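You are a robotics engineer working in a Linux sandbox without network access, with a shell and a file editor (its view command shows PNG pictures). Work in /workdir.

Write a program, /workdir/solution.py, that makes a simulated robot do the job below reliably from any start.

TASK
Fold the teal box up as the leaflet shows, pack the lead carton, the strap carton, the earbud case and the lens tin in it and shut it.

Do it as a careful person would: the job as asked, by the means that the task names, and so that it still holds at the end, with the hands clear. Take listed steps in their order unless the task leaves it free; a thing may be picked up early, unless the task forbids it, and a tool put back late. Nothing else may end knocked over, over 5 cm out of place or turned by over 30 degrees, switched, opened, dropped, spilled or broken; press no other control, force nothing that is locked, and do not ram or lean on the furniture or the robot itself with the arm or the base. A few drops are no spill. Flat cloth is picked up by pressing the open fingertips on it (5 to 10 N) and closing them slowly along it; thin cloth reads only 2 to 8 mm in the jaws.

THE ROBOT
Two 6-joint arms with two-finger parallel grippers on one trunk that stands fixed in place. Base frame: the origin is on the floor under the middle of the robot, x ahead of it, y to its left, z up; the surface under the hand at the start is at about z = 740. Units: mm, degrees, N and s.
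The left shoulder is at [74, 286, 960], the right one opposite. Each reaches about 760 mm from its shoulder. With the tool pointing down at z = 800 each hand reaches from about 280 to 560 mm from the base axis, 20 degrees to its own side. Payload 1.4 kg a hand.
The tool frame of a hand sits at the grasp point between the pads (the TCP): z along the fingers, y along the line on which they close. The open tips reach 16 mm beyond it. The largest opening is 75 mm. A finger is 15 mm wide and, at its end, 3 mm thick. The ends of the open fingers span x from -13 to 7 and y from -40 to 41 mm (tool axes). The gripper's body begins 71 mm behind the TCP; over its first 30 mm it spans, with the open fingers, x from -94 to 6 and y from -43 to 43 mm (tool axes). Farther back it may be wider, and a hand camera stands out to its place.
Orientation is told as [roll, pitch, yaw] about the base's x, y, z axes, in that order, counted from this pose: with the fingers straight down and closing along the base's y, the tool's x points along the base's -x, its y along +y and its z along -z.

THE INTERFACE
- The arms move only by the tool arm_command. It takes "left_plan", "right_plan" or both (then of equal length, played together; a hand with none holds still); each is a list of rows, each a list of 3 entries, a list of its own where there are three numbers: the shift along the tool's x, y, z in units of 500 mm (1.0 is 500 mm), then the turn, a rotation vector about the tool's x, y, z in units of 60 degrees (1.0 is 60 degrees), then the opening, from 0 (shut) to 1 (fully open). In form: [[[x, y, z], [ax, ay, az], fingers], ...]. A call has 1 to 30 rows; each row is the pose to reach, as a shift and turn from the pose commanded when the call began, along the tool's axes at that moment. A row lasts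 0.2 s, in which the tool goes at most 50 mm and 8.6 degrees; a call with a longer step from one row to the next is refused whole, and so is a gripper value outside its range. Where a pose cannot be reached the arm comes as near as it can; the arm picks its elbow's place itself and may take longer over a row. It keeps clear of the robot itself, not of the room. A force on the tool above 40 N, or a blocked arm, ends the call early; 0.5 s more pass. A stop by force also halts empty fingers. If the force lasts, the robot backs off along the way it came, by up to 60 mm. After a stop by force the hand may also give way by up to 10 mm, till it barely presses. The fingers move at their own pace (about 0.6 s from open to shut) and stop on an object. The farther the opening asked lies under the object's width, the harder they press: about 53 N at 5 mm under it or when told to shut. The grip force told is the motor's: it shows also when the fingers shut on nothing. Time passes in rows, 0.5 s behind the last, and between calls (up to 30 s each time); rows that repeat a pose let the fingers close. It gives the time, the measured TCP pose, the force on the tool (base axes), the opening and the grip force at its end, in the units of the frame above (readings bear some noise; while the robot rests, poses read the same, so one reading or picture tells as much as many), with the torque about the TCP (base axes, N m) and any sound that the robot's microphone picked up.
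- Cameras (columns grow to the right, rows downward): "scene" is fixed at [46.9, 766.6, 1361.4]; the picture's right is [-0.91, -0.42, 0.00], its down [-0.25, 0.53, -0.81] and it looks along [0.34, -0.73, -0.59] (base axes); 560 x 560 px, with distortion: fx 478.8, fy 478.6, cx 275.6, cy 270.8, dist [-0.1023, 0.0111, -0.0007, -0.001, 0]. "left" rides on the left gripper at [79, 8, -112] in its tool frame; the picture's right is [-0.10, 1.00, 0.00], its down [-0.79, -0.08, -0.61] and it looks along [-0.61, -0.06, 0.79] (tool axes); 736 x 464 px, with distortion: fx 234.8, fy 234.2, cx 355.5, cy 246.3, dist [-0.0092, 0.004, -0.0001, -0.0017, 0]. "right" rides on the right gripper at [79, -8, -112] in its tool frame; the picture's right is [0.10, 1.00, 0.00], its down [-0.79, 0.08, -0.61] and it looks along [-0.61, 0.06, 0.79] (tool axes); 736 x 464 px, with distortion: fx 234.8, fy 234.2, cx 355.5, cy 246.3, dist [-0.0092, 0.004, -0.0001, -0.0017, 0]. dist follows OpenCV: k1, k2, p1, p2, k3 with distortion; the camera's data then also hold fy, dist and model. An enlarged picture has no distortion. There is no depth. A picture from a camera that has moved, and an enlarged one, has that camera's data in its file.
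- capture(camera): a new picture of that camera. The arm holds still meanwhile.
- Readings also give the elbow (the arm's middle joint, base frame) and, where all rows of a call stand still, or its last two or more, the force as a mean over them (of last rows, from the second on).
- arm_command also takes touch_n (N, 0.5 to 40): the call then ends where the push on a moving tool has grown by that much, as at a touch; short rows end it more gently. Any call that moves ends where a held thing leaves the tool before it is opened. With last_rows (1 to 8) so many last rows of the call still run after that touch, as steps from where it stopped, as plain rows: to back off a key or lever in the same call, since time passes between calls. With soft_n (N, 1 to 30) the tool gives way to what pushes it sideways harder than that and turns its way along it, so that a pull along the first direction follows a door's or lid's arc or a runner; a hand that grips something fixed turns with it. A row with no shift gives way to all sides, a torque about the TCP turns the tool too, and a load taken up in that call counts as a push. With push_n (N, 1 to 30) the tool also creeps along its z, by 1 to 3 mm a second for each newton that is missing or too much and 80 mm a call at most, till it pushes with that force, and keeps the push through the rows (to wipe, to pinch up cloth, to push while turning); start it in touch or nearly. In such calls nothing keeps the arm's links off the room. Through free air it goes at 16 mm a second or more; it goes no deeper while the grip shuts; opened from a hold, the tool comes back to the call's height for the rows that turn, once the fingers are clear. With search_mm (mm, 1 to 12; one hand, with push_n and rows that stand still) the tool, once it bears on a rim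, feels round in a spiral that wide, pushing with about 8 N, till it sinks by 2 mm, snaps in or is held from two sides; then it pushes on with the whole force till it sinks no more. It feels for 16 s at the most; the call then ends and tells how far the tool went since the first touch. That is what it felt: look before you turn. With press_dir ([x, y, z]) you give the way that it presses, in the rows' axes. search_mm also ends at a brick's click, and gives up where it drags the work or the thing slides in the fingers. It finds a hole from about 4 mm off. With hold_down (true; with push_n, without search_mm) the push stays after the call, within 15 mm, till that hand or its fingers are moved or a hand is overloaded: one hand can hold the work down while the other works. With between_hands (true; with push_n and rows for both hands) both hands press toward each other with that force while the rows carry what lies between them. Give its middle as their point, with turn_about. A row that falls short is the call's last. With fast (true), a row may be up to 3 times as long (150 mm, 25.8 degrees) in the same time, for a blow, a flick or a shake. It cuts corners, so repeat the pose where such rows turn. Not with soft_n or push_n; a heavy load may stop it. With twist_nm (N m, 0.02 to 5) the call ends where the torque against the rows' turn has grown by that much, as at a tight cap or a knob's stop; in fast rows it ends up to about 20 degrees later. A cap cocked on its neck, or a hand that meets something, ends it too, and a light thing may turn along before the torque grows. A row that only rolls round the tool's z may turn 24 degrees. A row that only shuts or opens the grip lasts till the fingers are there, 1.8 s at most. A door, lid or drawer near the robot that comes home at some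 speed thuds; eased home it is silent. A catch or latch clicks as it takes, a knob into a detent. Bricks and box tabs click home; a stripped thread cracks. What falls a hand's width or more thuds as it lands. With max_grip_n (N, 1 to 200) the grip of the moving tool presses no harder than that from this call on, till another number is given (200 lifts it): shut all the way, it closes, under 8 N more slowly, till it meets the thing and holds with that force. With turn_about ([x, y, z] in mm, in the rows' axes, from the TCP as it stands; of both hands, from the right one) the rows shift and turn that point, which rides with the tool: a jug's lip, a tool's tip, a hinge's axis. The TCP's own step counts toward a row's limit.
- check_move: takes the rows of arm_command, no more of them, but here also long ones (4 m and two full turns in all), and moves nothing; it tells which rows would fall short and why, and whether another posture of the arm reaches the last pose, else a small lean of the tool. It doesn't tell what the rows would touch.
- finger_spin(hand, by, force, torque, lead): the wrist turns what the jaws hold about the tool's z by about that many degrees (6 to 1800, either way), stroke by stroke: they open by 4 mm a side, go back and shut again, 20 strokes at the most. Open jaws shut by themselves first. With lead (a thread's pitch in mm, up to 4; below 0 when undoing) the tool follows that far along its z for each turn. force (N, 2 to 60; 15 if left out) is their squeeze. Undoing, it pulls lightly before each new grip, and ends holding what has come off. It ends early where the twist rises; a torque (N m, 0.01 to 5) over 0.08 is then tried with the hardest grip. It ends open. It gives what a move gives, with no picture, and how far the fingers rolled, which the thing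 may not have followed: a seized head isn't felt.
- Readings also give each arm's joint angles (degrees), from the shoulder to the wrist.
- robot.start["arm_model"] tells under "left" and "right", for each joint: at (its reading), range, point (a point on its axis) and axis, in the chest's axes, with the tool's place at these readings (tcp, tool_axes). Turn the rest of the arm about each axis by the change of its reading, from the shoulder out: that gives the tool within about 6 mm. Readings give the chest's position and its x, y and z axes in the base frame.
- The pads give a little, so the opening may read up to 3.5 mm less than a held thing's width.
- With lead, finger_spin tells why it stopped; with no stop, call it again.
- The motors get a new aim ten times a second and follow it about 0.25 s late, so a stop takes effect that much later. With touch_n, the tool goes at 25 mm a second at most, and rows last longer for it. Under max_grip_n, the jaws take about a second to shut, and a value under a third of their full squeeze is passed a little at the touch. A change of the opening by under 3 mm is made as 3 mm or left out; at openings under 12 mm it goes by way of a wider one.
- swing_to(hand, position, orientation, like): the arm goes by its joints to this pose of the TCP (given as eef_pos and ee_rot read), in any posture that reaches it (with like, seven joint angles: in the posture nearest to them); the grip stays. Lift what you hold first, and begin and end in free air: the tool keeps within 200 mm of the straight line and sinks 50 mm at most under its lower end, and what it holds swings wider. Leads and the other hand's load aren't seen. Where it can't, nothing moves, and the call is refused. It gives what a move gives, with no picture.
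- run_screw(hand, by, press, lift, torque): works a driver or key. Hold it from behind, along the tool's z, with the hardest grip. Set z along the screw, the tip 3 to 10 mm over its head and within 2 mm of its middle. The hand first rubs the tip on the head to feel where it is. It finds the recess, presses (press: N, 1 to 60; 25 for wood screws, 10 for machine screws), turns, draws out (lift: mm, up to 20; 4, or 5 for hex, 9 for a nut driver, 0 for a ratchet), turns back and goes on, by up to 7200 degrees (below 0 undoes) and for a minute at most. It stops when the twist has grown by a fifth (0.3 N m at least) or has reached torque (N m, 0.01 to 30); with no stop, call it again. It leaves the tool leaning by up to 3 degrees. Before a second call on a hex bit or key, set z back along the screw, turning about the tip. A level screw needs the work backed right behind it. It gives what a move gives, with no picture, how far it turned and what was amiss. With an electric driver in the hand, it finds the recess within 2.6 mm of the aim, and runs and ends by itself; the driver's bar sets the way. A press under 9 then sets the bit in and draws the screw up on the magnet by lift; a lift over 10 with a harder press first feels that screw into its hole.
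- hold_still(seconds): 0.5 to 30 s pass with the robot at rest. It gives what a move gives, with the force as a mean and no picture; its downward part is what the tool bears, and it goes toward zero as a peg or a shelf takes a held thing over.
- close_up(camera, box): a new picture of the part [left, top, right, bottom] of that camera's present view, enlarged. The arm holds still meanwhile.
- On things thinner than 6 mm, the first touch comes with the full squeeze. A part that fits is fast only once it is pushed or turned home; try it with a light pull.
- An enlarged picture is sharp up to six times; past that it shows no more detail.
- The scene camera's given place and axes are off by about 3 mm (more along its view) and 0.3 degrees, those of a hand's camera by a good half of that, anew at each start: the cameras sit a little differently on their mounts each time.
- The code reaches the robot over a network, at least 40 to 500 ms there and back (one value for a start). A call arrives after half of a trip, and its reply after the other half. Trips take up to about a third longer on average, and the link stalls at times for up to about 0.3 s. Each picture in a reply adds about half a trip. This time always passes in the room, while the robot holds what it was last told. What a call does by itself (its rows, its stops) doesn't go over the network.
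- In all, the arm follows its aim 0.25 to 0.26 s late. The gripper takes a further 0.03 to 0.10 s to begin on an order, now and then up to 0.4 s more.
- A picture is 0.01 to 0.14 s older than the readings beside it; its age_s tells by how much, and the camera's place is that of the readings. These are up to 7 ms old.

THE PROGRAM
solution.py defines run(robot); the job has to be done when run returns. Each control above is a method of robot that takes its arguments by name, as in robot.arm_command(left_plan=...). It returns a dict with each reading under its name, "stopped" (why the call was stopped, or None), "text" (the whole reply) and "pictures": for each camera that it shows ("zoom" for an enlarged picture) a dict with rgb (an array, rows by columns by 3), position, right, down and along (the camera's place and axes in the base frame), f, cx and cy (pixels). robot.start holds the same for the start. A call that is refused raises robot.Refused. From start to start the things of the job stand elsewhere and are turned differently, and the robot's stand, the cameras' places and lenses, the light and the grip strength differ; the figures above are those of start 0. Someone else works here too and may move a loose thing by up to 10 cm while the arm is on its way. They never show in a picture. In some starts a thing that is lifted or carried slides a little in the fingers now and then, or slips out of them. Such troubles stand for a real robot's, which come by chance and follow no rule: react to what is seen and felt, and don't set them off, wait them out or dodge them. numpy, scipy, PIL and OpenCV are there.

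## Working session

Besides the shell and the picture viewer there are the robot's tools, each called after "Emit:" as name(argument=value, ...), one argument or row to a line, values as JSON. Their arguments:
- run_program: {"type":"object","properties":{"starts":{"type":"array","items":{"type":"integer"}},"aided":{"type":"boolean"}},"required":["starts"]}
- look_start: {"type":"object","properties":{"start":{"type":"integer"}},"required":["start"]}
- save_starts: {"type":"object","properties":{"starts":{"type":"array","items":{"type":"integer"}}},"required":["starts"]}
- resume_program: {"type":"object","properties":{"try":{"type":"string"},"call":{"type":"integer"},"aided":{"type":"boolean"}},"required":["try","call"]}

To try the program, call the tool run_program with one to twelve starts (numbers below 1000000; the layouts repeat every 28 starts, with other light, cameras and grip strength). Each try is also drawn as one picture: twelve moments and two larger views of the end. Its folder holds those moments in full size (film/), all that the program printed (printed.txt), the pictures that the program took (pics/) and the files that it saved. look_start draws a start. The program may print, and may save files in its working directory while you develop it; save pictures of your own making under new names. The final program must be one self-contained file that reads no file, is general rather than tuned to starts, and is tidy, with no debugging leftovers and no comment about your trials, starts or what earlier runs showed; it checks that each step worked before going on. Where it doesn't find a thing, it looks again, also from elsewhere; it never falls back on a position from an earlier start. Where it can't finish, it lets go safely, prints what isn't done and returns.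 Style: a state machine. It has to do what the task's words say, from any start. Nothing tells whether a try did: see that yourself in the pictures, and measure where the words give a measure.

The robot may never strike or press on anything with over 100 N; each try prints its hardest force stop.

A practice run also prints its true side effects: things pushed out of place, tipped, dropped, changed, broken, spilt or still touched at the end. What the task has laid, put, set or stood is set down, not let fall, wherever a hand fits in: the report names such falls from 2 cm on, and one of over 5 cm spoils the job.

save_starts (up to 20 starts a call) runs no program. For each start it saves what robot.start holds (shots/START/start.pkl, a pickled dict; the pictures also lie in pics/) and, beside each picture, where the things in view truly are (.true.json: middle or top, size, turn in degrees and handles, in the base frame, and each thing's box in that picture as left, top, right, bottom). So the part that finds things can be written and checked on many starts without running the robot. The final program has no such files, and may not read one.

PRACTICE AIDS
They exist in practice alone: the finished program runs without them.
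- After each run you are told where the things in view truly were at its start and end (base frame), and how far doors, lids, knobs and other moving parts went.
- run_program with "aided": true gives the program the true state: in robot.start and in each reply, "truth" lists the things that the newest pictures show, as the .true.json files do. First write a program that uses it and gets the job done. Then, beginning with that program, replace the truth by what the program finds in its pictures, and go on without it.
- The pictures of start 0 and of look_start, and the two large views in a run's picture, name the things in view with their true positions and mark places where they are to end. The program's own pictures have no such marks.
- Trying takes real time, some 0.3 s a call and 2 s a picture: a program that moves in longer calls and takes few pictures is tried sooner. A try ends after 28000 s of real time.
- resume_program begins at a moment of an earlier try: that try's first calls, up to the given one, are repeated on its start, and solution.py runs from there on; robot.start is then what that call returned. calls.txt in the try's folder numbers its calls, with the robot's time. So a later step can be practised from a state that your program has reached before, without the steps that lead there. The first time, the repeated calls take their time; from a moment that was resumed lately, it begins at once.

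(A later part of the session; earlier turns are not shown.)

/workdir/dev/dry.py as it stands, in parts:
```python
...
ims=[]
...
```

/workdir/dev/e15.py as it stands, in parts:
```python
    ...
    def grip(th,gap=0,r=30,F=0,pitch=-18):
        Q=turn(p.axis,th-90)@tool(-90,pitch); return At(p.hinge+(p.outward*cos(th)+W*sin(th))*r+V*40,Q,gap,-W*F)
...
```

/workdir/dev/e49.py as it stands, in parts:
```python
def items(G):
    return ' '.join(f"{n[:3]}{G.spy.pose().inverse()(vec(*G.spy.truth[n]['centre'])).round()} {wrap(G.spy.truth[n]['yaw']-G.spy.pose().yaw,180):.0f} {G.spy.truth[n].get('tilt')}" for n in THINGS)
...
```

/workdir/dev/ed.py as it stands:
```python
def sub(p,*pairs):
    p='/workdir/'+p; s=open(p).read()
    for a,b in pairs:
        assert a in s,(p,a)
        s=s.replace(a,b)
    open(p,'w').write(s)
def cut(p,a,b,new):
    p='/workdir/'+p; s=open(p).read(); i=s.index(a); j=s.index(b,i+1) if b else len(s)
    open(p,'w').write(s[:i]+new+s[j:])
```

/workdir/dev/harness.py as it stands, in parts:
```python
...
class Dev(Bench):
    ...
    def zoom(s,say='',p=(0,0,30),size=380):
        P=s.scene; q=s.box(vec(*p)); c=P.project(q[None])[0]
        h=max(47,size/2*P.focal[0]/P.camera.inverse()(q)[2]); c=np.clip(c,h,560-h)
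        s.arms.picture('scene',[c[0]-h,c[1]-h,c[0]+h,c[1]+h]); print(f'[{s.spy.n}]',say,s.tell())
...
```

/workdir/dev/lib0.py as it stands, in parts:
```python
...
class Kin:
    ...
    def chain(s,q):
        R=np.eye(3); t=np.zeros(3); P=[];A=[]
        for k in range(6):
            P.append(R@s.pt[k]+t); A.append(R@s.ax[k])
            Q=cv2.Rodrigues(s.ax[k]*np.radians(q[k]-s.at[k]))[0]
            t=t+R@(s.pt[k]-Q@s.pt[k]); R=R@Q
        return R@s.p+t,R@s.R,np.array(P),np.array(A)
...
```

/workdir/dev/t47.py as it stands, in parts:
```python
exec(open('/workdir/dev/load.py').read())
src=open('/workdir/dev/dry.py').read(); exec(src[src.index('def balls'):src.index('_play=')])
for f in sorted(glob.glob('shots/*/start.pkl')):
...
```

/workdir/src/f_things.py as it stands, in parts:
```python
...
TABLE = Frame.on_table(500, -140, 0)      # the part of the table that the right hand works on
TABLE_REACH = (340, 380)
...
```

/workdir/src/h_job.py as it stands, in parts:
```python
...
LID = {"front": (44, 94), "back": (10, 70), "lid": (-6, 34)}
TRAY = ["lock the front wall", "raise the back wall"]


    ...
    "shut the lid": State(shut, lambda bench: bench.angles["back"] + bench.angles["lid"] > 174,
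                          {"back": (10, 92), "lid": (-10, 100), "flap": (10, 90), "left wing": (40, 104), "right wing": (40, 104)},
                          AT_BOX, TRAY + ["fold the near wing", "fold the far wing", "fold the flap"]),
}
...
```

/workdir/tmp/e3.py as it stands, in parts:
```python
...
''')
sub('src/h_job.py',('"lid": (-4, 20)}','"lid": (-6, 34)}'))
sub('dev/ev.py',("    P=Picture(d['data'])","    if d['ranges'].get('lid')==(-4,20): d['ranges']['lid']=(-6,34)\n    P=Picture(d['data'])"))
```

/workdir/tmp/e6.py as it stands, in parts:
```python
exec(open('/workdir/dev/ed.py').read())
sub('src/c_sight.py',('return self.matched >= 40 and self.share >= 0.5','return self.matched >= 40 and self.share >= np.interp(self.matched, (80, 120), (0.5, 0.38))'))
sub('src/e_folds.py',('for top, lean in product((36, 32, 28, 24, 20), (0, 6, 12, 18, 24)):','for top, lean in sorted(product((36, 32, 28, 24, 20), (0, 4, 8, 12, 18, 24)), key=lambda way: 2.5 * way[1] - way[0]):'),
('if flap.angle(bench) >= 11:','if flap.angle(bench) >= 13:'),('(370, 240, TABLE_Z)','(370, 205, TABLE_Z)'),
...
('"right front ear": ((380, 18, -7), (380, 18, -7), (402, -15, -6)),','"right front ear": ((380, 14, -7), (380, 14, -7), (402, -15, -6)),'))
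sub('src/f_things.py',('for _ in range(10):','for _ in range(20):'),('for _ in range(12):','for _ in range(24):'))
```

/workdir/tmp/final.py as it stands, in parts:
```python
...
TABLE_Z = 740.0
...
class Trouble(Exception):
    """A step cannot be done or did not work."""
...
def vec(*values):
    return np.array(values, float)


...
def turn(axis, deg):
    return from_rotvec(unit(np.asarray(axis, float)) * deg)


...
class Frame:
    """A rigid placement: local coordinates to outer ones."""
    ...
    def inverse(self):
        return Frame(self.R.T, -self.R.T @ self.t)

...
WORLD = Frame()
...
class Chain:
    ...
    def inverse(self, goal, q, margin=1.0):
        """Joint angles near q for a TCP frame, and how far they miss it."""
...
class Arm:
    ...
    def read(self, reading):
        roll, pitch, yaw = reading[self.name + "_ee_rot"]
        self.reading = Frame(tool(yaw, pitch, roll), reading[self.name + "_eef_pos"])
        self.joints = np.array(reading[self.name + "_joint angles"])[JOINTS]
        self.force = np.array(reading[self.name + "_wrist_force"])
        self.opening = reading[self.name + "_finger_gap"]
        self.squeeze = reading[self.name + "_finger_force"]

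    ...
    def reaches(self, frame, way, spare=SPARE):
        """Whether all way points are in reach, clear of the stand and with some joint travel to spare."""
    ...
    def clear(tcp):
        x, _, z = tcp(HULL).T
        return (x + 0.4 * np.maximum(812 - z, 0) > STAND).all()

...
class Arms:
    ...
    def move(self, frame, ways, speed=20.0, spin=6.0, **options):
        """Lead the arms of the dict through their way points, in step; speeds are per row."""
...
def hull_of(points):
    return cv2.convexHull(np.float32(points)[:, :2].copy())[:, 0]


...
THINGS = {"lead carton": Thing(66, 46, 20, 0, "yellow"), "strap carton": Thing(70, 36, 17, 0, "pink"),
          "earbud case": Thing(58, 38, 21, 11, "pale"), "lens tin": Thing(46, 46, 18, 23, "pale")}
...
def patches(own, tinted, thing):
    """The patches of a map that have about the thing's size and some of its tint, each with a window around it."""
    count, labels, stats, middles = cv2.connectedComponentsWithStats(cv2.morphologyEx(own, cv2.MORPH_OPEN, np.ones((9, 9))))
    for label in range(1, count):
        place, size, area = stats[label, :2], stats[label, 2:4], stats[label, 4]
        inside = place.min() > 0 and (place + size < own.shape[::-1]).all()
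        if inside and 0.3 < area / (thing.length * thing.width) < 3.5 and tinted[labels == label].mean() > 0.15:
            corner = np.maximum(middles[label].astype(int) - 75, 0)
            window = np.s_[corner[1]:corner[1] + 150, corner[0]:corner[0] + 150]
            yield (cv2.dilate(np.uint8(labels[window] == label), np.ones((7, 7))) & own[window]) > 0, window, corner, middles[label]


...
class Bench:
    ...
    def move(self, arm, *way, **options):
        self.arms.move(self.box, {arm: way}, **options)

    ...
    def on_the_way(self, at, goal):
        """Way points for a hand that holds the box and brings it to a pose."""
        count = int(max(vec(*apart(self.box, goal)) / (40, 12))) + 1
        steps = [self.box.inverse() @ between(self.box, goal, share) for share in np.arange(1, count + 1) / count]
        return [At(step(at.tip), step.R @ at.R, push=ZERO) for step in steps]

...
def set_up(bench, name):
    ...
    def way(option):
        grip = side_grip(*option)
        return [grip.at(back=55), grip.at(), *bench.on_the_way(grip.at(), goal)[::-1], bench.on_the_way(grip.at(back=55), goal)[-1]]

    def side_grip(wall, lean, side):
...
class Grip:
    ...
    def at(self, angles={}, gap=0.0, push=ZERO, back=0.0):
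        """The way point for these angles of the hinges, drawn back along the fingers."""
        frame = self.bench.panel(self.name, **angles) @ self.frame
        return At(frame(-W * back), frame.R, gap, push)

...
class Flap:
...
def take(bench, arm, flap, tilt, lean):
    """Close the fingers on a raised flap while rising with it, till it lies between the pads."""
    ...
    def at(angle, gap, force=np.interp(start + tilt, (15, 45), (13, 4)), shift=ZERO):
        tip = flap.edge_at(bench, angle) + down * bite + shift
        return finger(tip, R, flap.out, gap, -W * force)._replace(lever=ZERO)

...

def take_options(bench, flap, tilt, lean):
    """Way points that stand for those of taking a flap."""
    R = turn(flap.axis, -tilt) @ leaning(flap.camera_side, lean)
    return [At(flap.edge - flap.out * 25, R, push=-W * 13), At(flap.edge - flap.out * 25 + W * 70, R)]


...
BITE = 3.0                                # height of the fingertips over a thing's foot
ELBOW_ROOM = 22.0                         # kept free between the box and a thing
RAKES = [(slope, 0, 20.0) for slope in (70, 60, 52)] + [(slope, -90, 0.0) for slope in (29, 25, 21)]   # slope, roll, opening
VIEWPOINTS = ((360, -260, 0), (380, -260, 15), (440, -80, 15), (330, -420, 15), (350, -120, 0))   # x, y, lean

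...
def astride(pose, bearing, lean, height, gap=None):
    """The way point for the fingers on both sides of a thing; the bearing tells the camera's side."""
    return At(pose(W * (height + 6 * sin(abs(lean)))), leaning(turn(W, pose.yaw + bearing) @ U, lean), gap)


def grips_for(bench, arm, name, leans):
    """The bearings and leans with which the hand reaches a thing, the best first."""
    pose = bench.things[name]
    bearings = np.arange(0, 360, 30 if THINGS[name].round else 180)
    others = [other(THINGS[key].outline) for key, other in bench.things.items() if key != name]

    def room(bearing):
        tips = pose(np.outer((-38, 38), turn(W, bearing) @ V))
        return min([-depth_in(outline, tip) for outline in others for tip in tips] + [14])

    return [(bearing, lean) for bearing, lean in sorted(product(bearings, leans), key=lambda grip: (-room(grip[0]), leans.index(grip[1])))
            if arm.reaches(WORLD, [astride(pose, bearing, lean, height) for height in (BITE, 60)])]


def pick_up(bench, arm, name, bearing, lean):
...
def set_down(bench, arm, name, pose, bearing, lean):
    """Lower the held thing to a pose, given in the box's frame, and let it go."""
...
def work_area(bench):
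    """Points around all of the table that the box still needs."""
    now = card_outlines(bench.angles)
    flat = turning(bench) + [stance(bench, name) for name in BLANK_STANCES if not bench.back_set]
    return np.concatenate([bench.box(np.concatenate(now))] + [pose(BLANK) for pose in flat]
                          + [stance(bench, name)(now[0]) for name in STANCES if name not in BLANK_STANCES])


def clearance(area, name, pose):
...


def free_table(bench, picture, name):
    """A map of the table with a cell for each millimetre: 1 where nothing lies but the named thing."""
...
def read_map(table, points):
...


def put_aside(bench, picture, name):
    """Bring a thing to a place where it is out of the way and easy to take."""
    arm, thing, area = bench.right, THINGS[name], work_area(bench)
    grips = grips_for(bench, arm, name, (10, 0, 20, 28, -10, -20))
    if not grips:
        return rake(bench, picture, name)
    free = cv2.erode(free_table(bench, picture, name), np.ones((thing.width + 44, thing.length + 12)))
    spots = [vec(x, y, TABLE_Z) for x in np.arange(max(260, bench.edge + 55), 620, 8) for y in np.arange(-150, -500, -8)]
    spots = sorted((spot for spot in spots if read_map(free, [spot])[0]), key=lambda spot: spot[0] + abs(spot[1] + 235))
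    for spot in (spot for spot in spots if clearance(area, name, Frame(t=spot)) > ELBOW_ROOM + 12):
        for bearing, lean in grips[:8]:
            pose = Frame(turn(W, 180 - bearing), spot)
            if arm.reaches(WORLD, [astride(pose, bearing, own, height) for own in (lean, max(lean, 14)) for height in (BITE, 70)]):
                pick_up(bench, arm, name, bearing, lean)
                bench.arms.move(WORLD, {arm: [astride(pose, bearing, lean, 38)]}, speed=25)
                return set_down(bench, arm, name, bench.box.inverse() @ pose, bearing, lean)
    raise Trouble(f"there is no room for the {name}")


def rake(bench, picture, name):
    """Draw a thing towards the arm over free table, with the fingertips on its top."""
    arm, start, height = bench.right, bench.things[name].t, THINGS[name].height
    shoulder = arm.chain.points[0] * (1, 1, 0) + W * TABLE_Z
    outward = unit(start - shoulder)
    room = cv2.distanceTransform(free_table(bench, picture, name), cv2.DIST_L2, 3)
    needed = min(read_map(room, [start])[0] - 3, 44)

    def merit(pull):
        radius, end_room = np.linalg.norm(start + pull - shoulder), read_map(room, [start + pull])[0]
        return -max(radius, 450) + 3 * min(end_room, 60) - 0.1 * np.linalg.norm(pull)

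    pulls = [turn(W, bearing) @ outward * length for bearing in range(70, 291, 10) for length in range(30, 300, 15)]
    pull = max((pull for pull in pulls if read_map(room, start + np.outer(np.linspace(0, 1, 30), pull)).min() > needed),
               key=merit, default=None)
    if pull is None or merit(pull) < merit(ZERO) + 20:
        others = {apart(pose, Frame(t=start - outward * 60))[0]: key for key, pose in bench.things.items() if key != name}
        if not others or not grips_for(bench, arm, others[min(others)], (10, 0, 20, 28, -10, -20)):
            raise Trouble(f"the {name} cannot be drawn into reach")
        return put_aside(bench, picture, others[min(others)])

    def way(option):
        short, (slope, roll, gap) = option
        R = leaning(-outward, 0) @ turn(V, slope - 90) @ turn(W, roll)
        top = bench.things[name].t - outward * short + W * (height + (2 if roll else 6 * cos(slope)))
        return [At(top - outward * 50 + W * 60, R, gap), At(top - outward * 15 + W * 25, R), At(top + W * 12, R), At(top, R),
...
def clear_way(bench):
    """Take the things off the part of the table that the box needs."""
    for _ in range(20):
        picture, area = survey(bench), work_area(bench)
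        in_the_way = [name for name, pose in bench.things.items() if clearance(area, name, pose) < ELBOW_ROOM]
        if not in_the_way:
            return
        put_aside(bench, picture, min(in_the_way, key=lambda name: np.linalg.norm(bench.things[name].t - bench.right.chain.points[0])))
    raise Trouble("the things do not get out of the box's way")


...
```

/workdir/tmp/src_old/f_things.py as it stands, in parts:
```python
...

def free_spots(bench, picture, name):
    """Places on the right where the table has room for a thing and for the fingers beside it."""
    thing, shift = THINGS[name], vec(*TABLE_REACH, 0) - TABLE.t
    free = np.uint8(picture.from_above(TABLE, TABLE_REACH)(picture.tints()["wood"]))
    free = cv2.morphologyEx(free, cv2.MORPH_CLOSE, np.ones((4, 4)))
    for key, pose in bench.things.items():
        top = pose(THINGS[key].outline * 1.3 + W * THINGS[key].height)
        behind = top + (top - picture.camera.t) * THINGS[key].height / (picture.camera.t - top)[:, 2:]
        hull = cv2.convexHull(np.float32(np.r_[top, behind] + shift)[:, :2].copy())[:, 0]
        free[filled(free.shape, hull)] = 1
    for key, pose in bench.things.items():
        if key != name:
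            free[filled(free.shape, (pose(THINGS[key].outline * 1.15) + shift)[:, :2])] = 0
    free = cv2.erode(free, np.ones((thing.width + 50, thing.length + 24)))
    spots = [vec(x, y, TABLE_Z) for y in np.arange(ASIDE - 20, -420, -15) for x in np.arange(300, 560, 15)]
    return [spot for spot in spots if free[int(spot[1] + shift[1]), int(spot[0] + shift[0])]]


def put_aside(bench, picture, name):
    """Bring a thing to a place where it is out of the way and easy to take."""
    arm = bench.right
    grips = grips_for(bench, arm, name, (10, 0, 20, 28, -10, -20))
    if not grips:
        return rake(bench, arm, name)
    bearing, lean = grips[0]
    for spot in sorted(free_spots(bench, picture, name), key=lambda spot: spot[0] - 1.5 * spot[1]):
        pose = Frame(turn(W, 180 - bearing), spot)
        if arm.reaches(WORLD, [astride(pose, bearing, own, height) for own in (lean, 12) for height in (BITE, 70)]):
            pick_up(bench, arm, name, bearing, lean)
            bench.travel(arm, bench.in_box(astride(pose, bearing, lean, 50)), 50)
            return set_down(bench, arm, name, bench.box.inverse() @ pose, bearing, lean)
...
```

```bash
cd /workdir && python3 - <<'EOF'
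exec(open('/workdir/dev/ed.py').read())
cut('src/f_things.py','def put_aside(','def rake(','''def free_spots(bench, picture, name):
    """Places for a thing that are out of the box's way: first those with room to spare, and of these the nearest."""
    thing, area, table = THINGS[name], work_area(bench), free_table(bench, picture, name)
    spots = sorted((vec(x, y, TABLE_Z) for x in range(260, 620, 8) for y in range(-150, -500, -8)),
                   key=lambda spot: spot[0] + abs(spot[1] + 235))
    for from_edge, spare in ((48, 12), (0, 12), (0, 4)):
        free = cv2.erode(table, np.ones((thing.width + 32 + spare, thing.length + spare)))
        for spot, is_free in zip(spots, read_map(free, spots)):
            if is_free and spot[0] > bench.edge + from_edge and clearance(area, name, Frame(t=spot)) > ELBOW_ROOM + spare:
                yield spot


def put_aside(bench, picture, name):
    """Bring a thing to a place where it is out of the way and easy to take."""
    arm = bench.right
    grips = grips_for(bench, arm, name, ASIDE_LEANS)
    if not grips:
        return rake(bench, picture, name)
    for spot in free_spots(bench, picture, name):
        for bearing, lean in grips[:8]:
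            pose = Frame(turn(W, 180 - bearing), spot)
            way = [astride(pose, bearing, own, height) for own in (lean, max(lean, 14)) for height in (BITE, 70)]
            if arm.reaches(WORLD, way):
                pick_up(bench, arm, name, bearing, lean)
                bench.arms.move(WORLD, {arm: [astride(pose, bearing, lean, 38)]}, speed=25)
                return set_down(bench, arm, name, bench.box.inverse() @ pose, bearing, lean)
    raise Trouble(f"there is no room for the {name}")


''')
sub('src/f_things.py',
('others[min(others)], (10, 0, 20, 28, -10, -20)):','others[min(others)], ASIDE_LEANS):'),
('''RAKES = [(slope, 0, 20.0) for slope in (70, 60, 52)] + [(slope, -90, 0.0) for slope in (29, 25, 21)]   # slope, roll, opening
''','''ASIDE_LEANS = (10, 0, 20, 28, -10, -20)
RAKES = [(slope, 0, 20.0) for slope in (70, 60, 52)] + [(slope, -90, 0.0) for slope in (29, 25, 21)]   # slope, roll, opening
'''),
('''    return [(bearing, lean) for bearing, lean in sorted(product(bearings, leans), key=lambda grip: (-room(grip[0]), leans.index(grip[1])))
''','''    grips = sorted(product(bearings, leans), key=lambda grip: (-room(grip[0]), leans.index(grip[1])))
    return [(bearing, lean) for bearing, lean in grips
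'''),
('''        put_aside(bench, picture, min(in_the_way, key=lambda name: np.linalg.norm(bench.things[name].t - bench.right.chain.points[0])))
''','''        shoulder = bench.right.chain.points[0]
        put_aside(bench, picture, min(in_the_way, key=lambda name: np.linalg.norm(bench.things[name].t - shoulder)))
'''))
sub('src/e_folds.py',('take_options(bench, flap,','take_options(flap,'),
('''        return [grip.at(back=55), grip.at(), *bench.on_the_way(grip.at(), goal)[::-1], bench.on_the_way(grip.at(back=55), goal)[-1]]
''','''        held, off = grip.at(), grip.at(back=55)
        return [off, held, *bench.on_the_way(held, goal)[::-1], bench.on_the_way(off, goal)[-1]]
'''))
sub('src/c_sight.py',('''    count, labels, stats, middles = cv2.connectedComponentsWithStats(cv2.morphologyEx(own, cv2.MORPH_OPEN, np.ones((9, 9))))
    for label''','''    count, labels, stats, middles = cv2.connectedComponentsWithStats(cv2.morphologyEx(own, cv2.MORPH_OPEN, np.ones((9, 9))))
    for label'''),
('''            yield (cv2.dilate(np.uint8(labels[window] == label), np.ones((7, 7))) & own[window]) > 0, window, corner, middles[label]
''','''            blob = (cv2.dilate(np.uint8(labels[window] == label), np.ones((7, 7))) & own[window]) > 0
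            yield blob, window, corner, middles[label]
'''))
sub('src/h_job.py',('''                          {"back": (10, 92), "lid": (-10, 100), "flap": (10, 90), "left wing": (40, 104), "right wing": (40, 104)},
''','''                          {"back": (10, 92), "lid": (-10, 100), "flap": (10, 90), **dict.fromkeys(WINGS, (40, 104))},
'''),('''TRAY = ["lock the front wall", "raise the back wall"]
''','''WINGS = ("left wing", "right wing")
TRAY = ["lock the front wall", "raise the back wall"]
'''))
EOF
python3 dev/build.py tmp/final.py;  (time sh dev/dryall.sh) 2>&1 | tail -40 | sed 's/[A-Z]*:[12][rl] //g'
```

```text
undefined set()
2256 lines; longest 130 ; over 130: 0
0 ok edge 250 -450 1433 stra10 lead10 .
1 ok edge 244 -465 1412 stra10 lens10 .
2 ok edge 265 -441 1475 earb10 lens20 RAKE-lead0(52, 0, 20.0)[-168.  -65.] lead10 .
3 ok edge 247 -450 1506 lead10 stra10 earb10 lead8 stra8 earb8 RAKE-lens0(29, -90, 0.0)[-160. -217.] lens28 lens14
4 ok edge 291 -450 1514 earb10 lead10 stra20 RAKE-lens0(52, 0, 20.0)[-140.  -54.] lens10 .
5 ok edge 246 -365 1471 stra10 earb20 lens28 .
6 ok edge 353 -450 1466 stra10 earb10 lead14 stra8 earb8 lens28 lens14
7 ok edge 248 -441 1525 stra10 lens10 earb10 .
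8 ok edge 300 -450 1504 earb10 stra10 RAKE-lead0(60, 0, 20.0)[-127.  -47.] lead10 .
9 ok edge 297 -450 1440 stra10 lead14 stra8 RAKE-earb0(52, 0, 20.0)[-180.    2.] earb8 lens14
10 ok edge 302 -415 1442 lead10 RAKE-earb0(60, 0, 20.0)[-134.  -17.] earb10 .
11 ok edge 294 -391 1505 stra10 earb20 lens20 RAKE-lead0(52, 0, 20.0)[-173.  -48.] .
12 ok edge 256 -450 1488 lens10 stra10 lead10 earb10 .
13 ok edge 247 -365 1501 earb10 lead10 stra10 lens28 .
14 ok edge 351 -450 1544 lead10 lens0 lead8 RAKE-stra0(52, 0, 20.0)[-150.    3.] stra8 RAKE-earb8(25, -90, 0.0)[-276.  -72.] RAKE-earb0(52, 0, 20.0)[-160.  -42.] earb8 lens14
15 edge 307 FAIL fold the near side wall there is no room for the earbud case ['<lambda>', 'fold_side', 'clear_way'] lead10 stra10 lens20 RAKE-earb0(29, -90, 0.0)[-187.  -56.] RAKE-earb0(60, 0, 20.0)[-114.  -37.]
16 ok edge 243 -450 1555 lens10 lead10 earb10 RAKE-stra0(29, -90, 0.0)[-123. -170.] RAKE-stra0(60, 0, 20.0)[-112.  -43.] stra10 .
17 ok edge 296 -450 1474 lead10 stra10 earb28 lead8 stra8 earb8 RAKE-lens0(52, 0, 20.0)[-161.  -36.] lens14
18 ok edge 154 -441 1418 lead8 stra8 earb14 lens14
19 ok edge 281 -365 1556 lead10 lens20 RAKE-stra0(60, 0, 20.0)[-149.   16.] stra10 RAKE-earb0(52, 0, 20.0)[-135.  -65.] earb10 .
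20 ok edge 204 -365 1464 lens10 stra10 lead10 earb-20 .
21 ok edge 196 -441 1426 stra10 lens10 earb10 .
22 ok edge 247 -341 1499 lead10 lens10 stra28 earb28 .
23 ok edge 278 -500 1431 lead14 stra8 RAKE-earb0(29, -90, 0.0)[-188.  -93.] RAKE-earb0(60, 0, 20.0)[-116.  -31.] earb8 lens14
24 ok edge 156 -291 1506 lens10 lead10 stra10 RAKE-earb0(60, 0, 20.0)[-94. -47.] earb10 .
25 ok edge 346 -450 1509 earb10 lead14 RAKE-stra0(29, -90, 0.0)[-235.  -48.] RAKE-stra0(60, 0, 20.0)[-150.   -4.] stra8 earb8 RAKE-lens0(52, 0, 20.0)[-179.   16.] lens14
26 ok edge 191 -491 1403 stra10 lens10 .
27 ok edge 248 -441 1416 stra10 lens0 .

real	3m19.887s
user	6m25.327s
sys	0m2.651s
```

```bash
cd /workdir && sed -n 80,200p dev/dry.py
```

```text
for s in starts:
    class Fake: start=pickle.load(open(f'/workdir/shots/{s}/start.pkl','rb')); Refused=KeyError
    T=truth(s); G=Bench(Fake); b=T['teal box']; G.box=Frame.on_table(*b['centre'][:2],b['yaw']); rows[0]=0; LOG=[]
    G.things={n:Frame.on_table(*T[n]['centre'][:2],T[n]['yaw']) for n in THINGS}
    FREE=_g['free_table'](G,G.scene,None); shift=vec(*TABLE_REACH,0)-TABLE.t
    for pose in G.things.values(): cv2.circle(FREE,tuple((pose.t+shift)[:2].astype(int)),46,1,-1)
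    FREE|=cv2.dilate(np.uint8(G.scene.from_above(TABLE,TABLE_REACH)(G.scene.teal>.25)),np.ones((15,15)))
    ys=[t['centre'][1] for n,t in T.items() if 'plug' in n or n=='yellow lead']; lim=max(ys+[-520])+(20 if any(n=='yellow lead' for n in T) else 70)
    FREE[int(lim+shift[1]):,:int(600+shift[0])]=1; FREE[:int(lim+shift[1])]=0
    state='find the box'; tries=Counter()
    try:
        while state:
            STATES[state].action(G); G.locate(); look_from(G,state); tries[state]+=1
            if tries[state]>3: raise Trouble('again and again')
            if state=='turn the box round': G.angles['right side']=55
            if state=='find the box': FREE[:,:max(0,int(G.edge+shift[0]))]=0
            if state=='fold the near side wall': keep=dict(G.things)
            if not QUIET: print('==',state,round(rows[0]))
            state=following(G,state)
        for k,v in NEAREST.items(): print('   ',k,v)
        NEAREST.clear(); print(s,'ok edge',G.edge,round(lim),round(rows[0]),*LOG)
    except Trouble as t:
        import traceback; print(s,'edge',G.edge,'FAIL',state,t,[f'{f.name}' for f in traceback.extract_tb(t.__traceback__)][1:-1],*LOG)
```

```bash
cd /workdir && cat > dev/t73.py <<'EOF'
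import sys
sys.argv=['x','-q']+sys.argv[1:]
s_=open('/workdir/dev/dry.py').read()
s_=s_.replace("        NEAREST.clear();","        show(G,keep)\n        NEAREST.clear();").replace("        import traceback;","        show(G,G.things); import traceback;").replace("ims=[]\n",'''ims=[]
def show(G,things):
    shift=vec(*TABLE_REACH,0)-TABLE.t
    im=np.dstack([FREE*120+40]*3).astype(np.uint8)
    cv2.polylines(im,[np.int32(hull_of(AREA[0]+shift))],True,(255,200,0),1)
    for k,p in things.items(): cv2.fillPoly(im,[np.int32((p(THINGS[k].outline)+shift)[:,:2])],{'yellow':(0,255,255),'pink':(255,0,255),'pale':(255,255,255)}[THINGS[k].tint])
    for x in range(200,800,100): cv2.line(im,(int(x+shift[0]),0),(int(x+shift[0]),10),(0,0,255)); cv2.putText(im,str(x),(int(x+shift[0]),22),0,.4,(0,0,255))
    for y in range(-500,0,100): cv2.putText(im,str(y),(0,int(y+shift[1])),0,.4,(0,0,255))
    cv2.putText(im,str(s),(400,60),0,.8,(0,255,0),2)
    ims.append(im[:480,:520]); cv2.imwrite('/workdir/tmp/a.png',np.hstack(ims))
AREA=[None]; _wa=work_area
def work_area(b):
    a=_wa(b)
    if state=='fold the near side wall': AREA[0]=a
    return a
''').replace("if state=='fold the near side wall': keep=dict(G.things)","if state=='fold the near side wall': keep=dict(G.things); break")
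exec(s_)
EOF
python3 dev/t73.py 15 19 11
```

```text
15 edge 307 FAIL fold the near side wall there is no room for the earbud case ['<lambda>', 'fold_side', 'clear_way'] lead10 stra10 lens20 RAKE-earb0(29, -90, 0.0)[-187.  -56.] RAKE-earb0(60, 0, 20.0)[-114.  -37.]
19 ok edge 281 -365 287 lead10 lens20 RAKE-stra0(60, 0, 20.0)[-149.   16.] stra10 RAKE-earb0(52, 0, 20.0)[-135.  -65.] earb10
11 ok edge 294 -391 211 stra10 earb20 lens20
```

View /workdir/tmp/a.png

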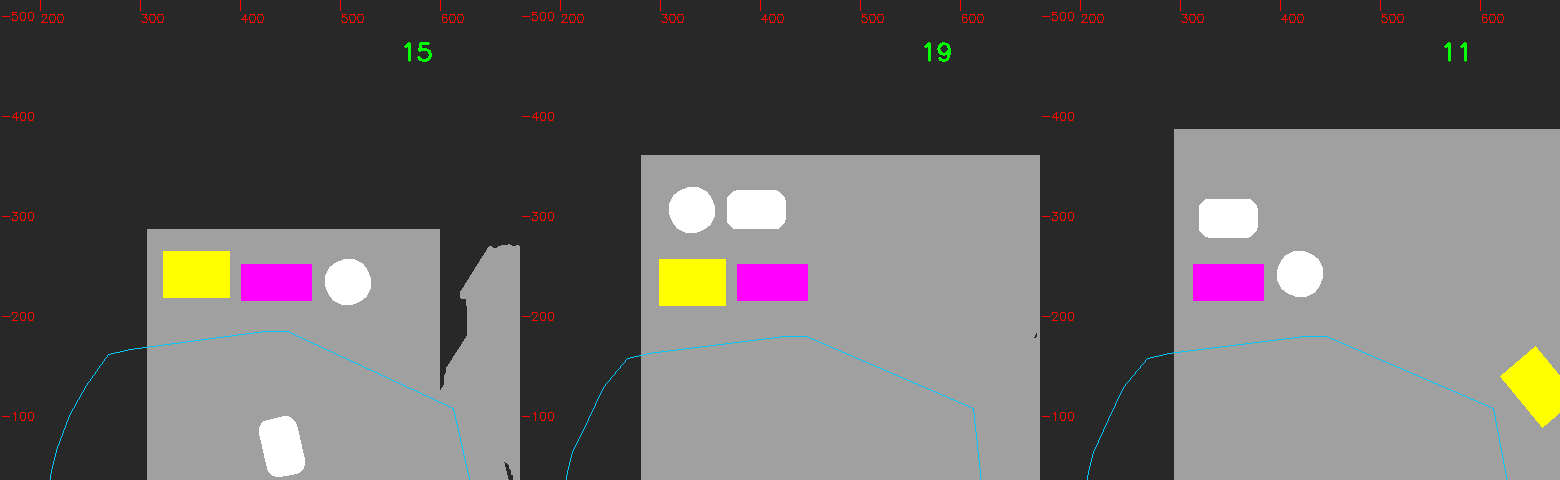

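```bash
cd /workdir && grep -n "^==" runs/122_start15/dev.txt | head -4; ls runs/122_start15/pics | grep zoom.png | head -20 | tr '\n' ' '; python3 - <<'EOF'
import cv2,numpy as np,glob,os,re
d='runs/122_start15/'
n=int(re.findall(r'== fold the far side wall \[(\d+)\]',open(d+'dev.txt').read())[0])
fs=sorted(glob.glob(d+'pics/*zoom.png'),key=lambda f:int(os.path.basename(f).split('_')[0]))
fs=[fs[3]]+[f for f in fs if int(os.path.basename(f).split('_')[0])>n][:1]
cv2.imwrite('tmp/a.png',np.hstack([cv2.resize(cv2.imread(f),(700,700)) for f in fs]))
EOF
```

```text
1:== find the box [0] t=0
8:== fold the near side wall [35] t=69
47:== fold the far side wall [216] t=478
58:== turn the near back ear in [271] t=632
007_zoom.png 041_zoom.png 043_zoom.png 045_zoom.png 046_zoom.png 070_zoom.png 093_zoom.png 117_zoom.png 129_zoom.png 140_zoom.png 162_zoom.png 174_zoom.png 186_zoom.png 249_zoom.png 255_zoom.png 269_zoom.png 308_zoom.png 314_zoom.png 328_zoom.png 354_zoom.png 
```

View /workdir/tmp/a.png

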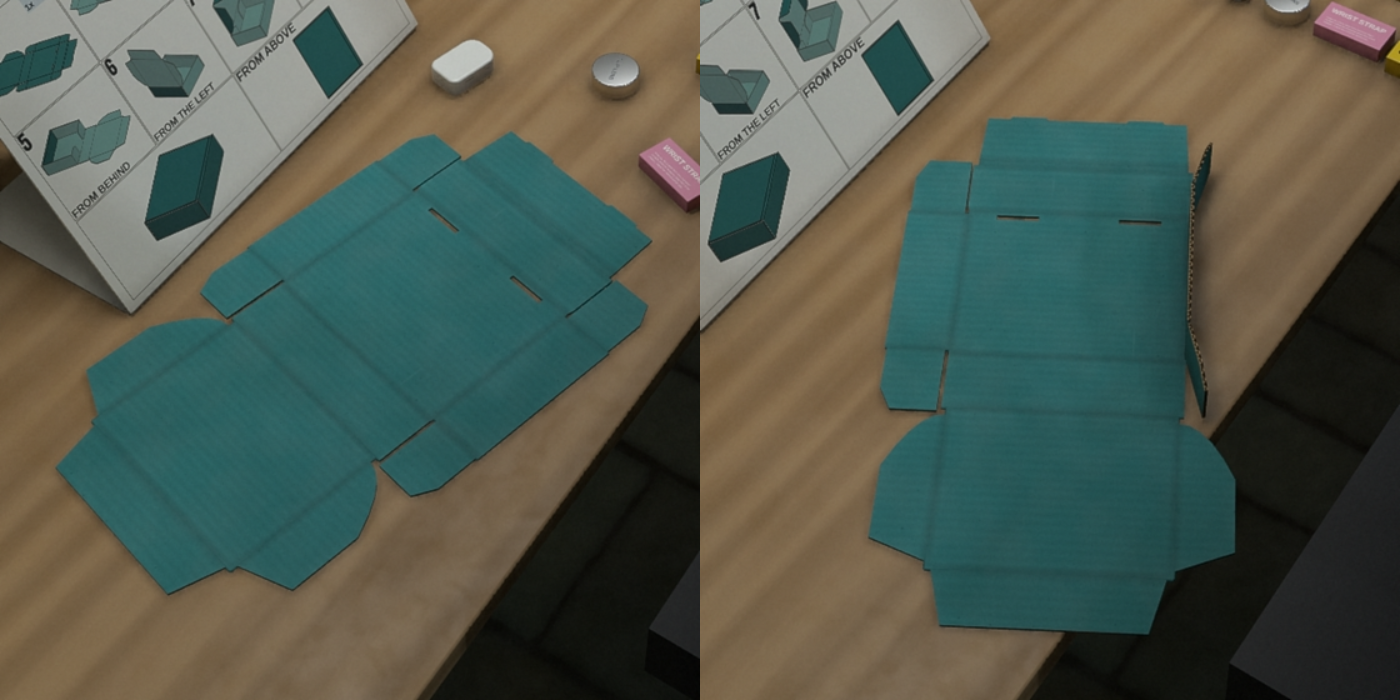

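```bash
cd /workdir && python3 - <<'EOF'
exec(open('/workdir/dev/ed.py').read())
sub('src/f_things.py',
('for from_edge, spare in ((48, 12), (0, 12), (0, 4)):','for spare in (12, 4):'),
('if is_free and spot[0] > bench.edge + from_edge and clearance','if is_free and clearance'))
EOF
python3 dev/t73.py 15 24 22
```

```text
15 ok edge 307 -291 289 lead10 stra10 lens0 RAKE-earb0(29, -90, 0.0)[-187.  -56.] RAKE-earb0(60, 0, 20.0)[-114.  -37.] earb20
24 ok edge 156 -291 261 lens10 lead10 stra10 RAKE-earb0(60, 0, 20.0)[-94. -47.] earb10
22 ok edge 247 -341 231 lead10 lens10 stra28 earb28
```

View /workdir/tmp/a.png

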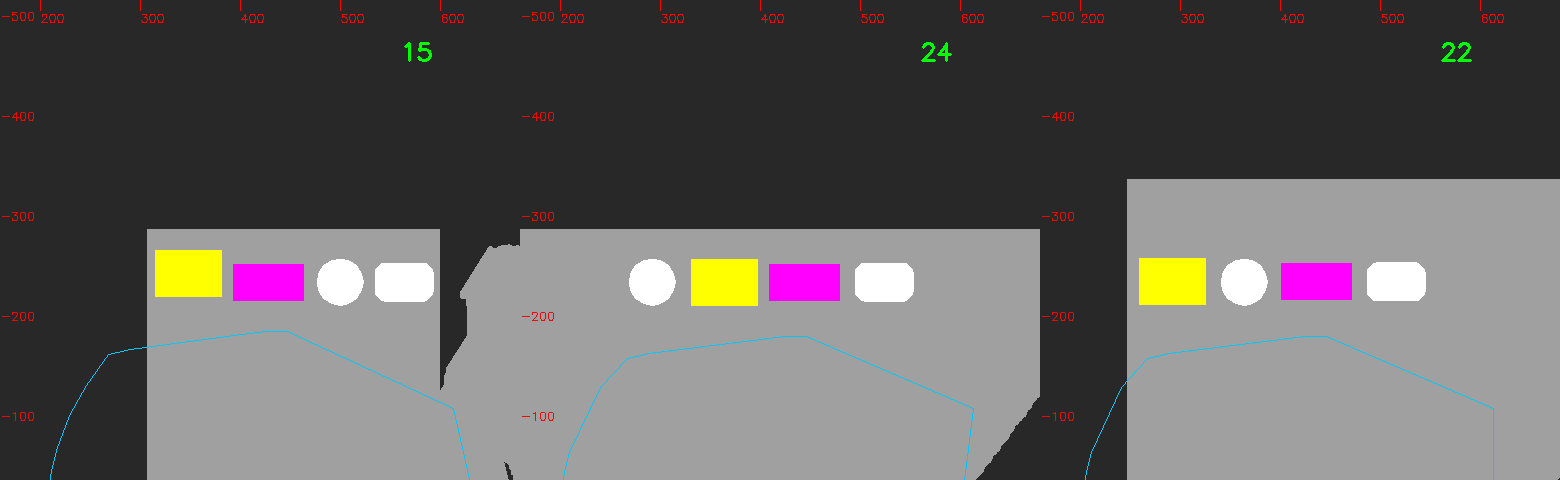

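```bash
cd /workdir && python3 dev/build.py && cp -r src tmp/src_123 && grep -n "truth\|open(\|pickle\|note(" solution.py; python3 -c "import solution"
```

```text
undefined set()
2256 lines; longest 130 ; over 130: 0
```

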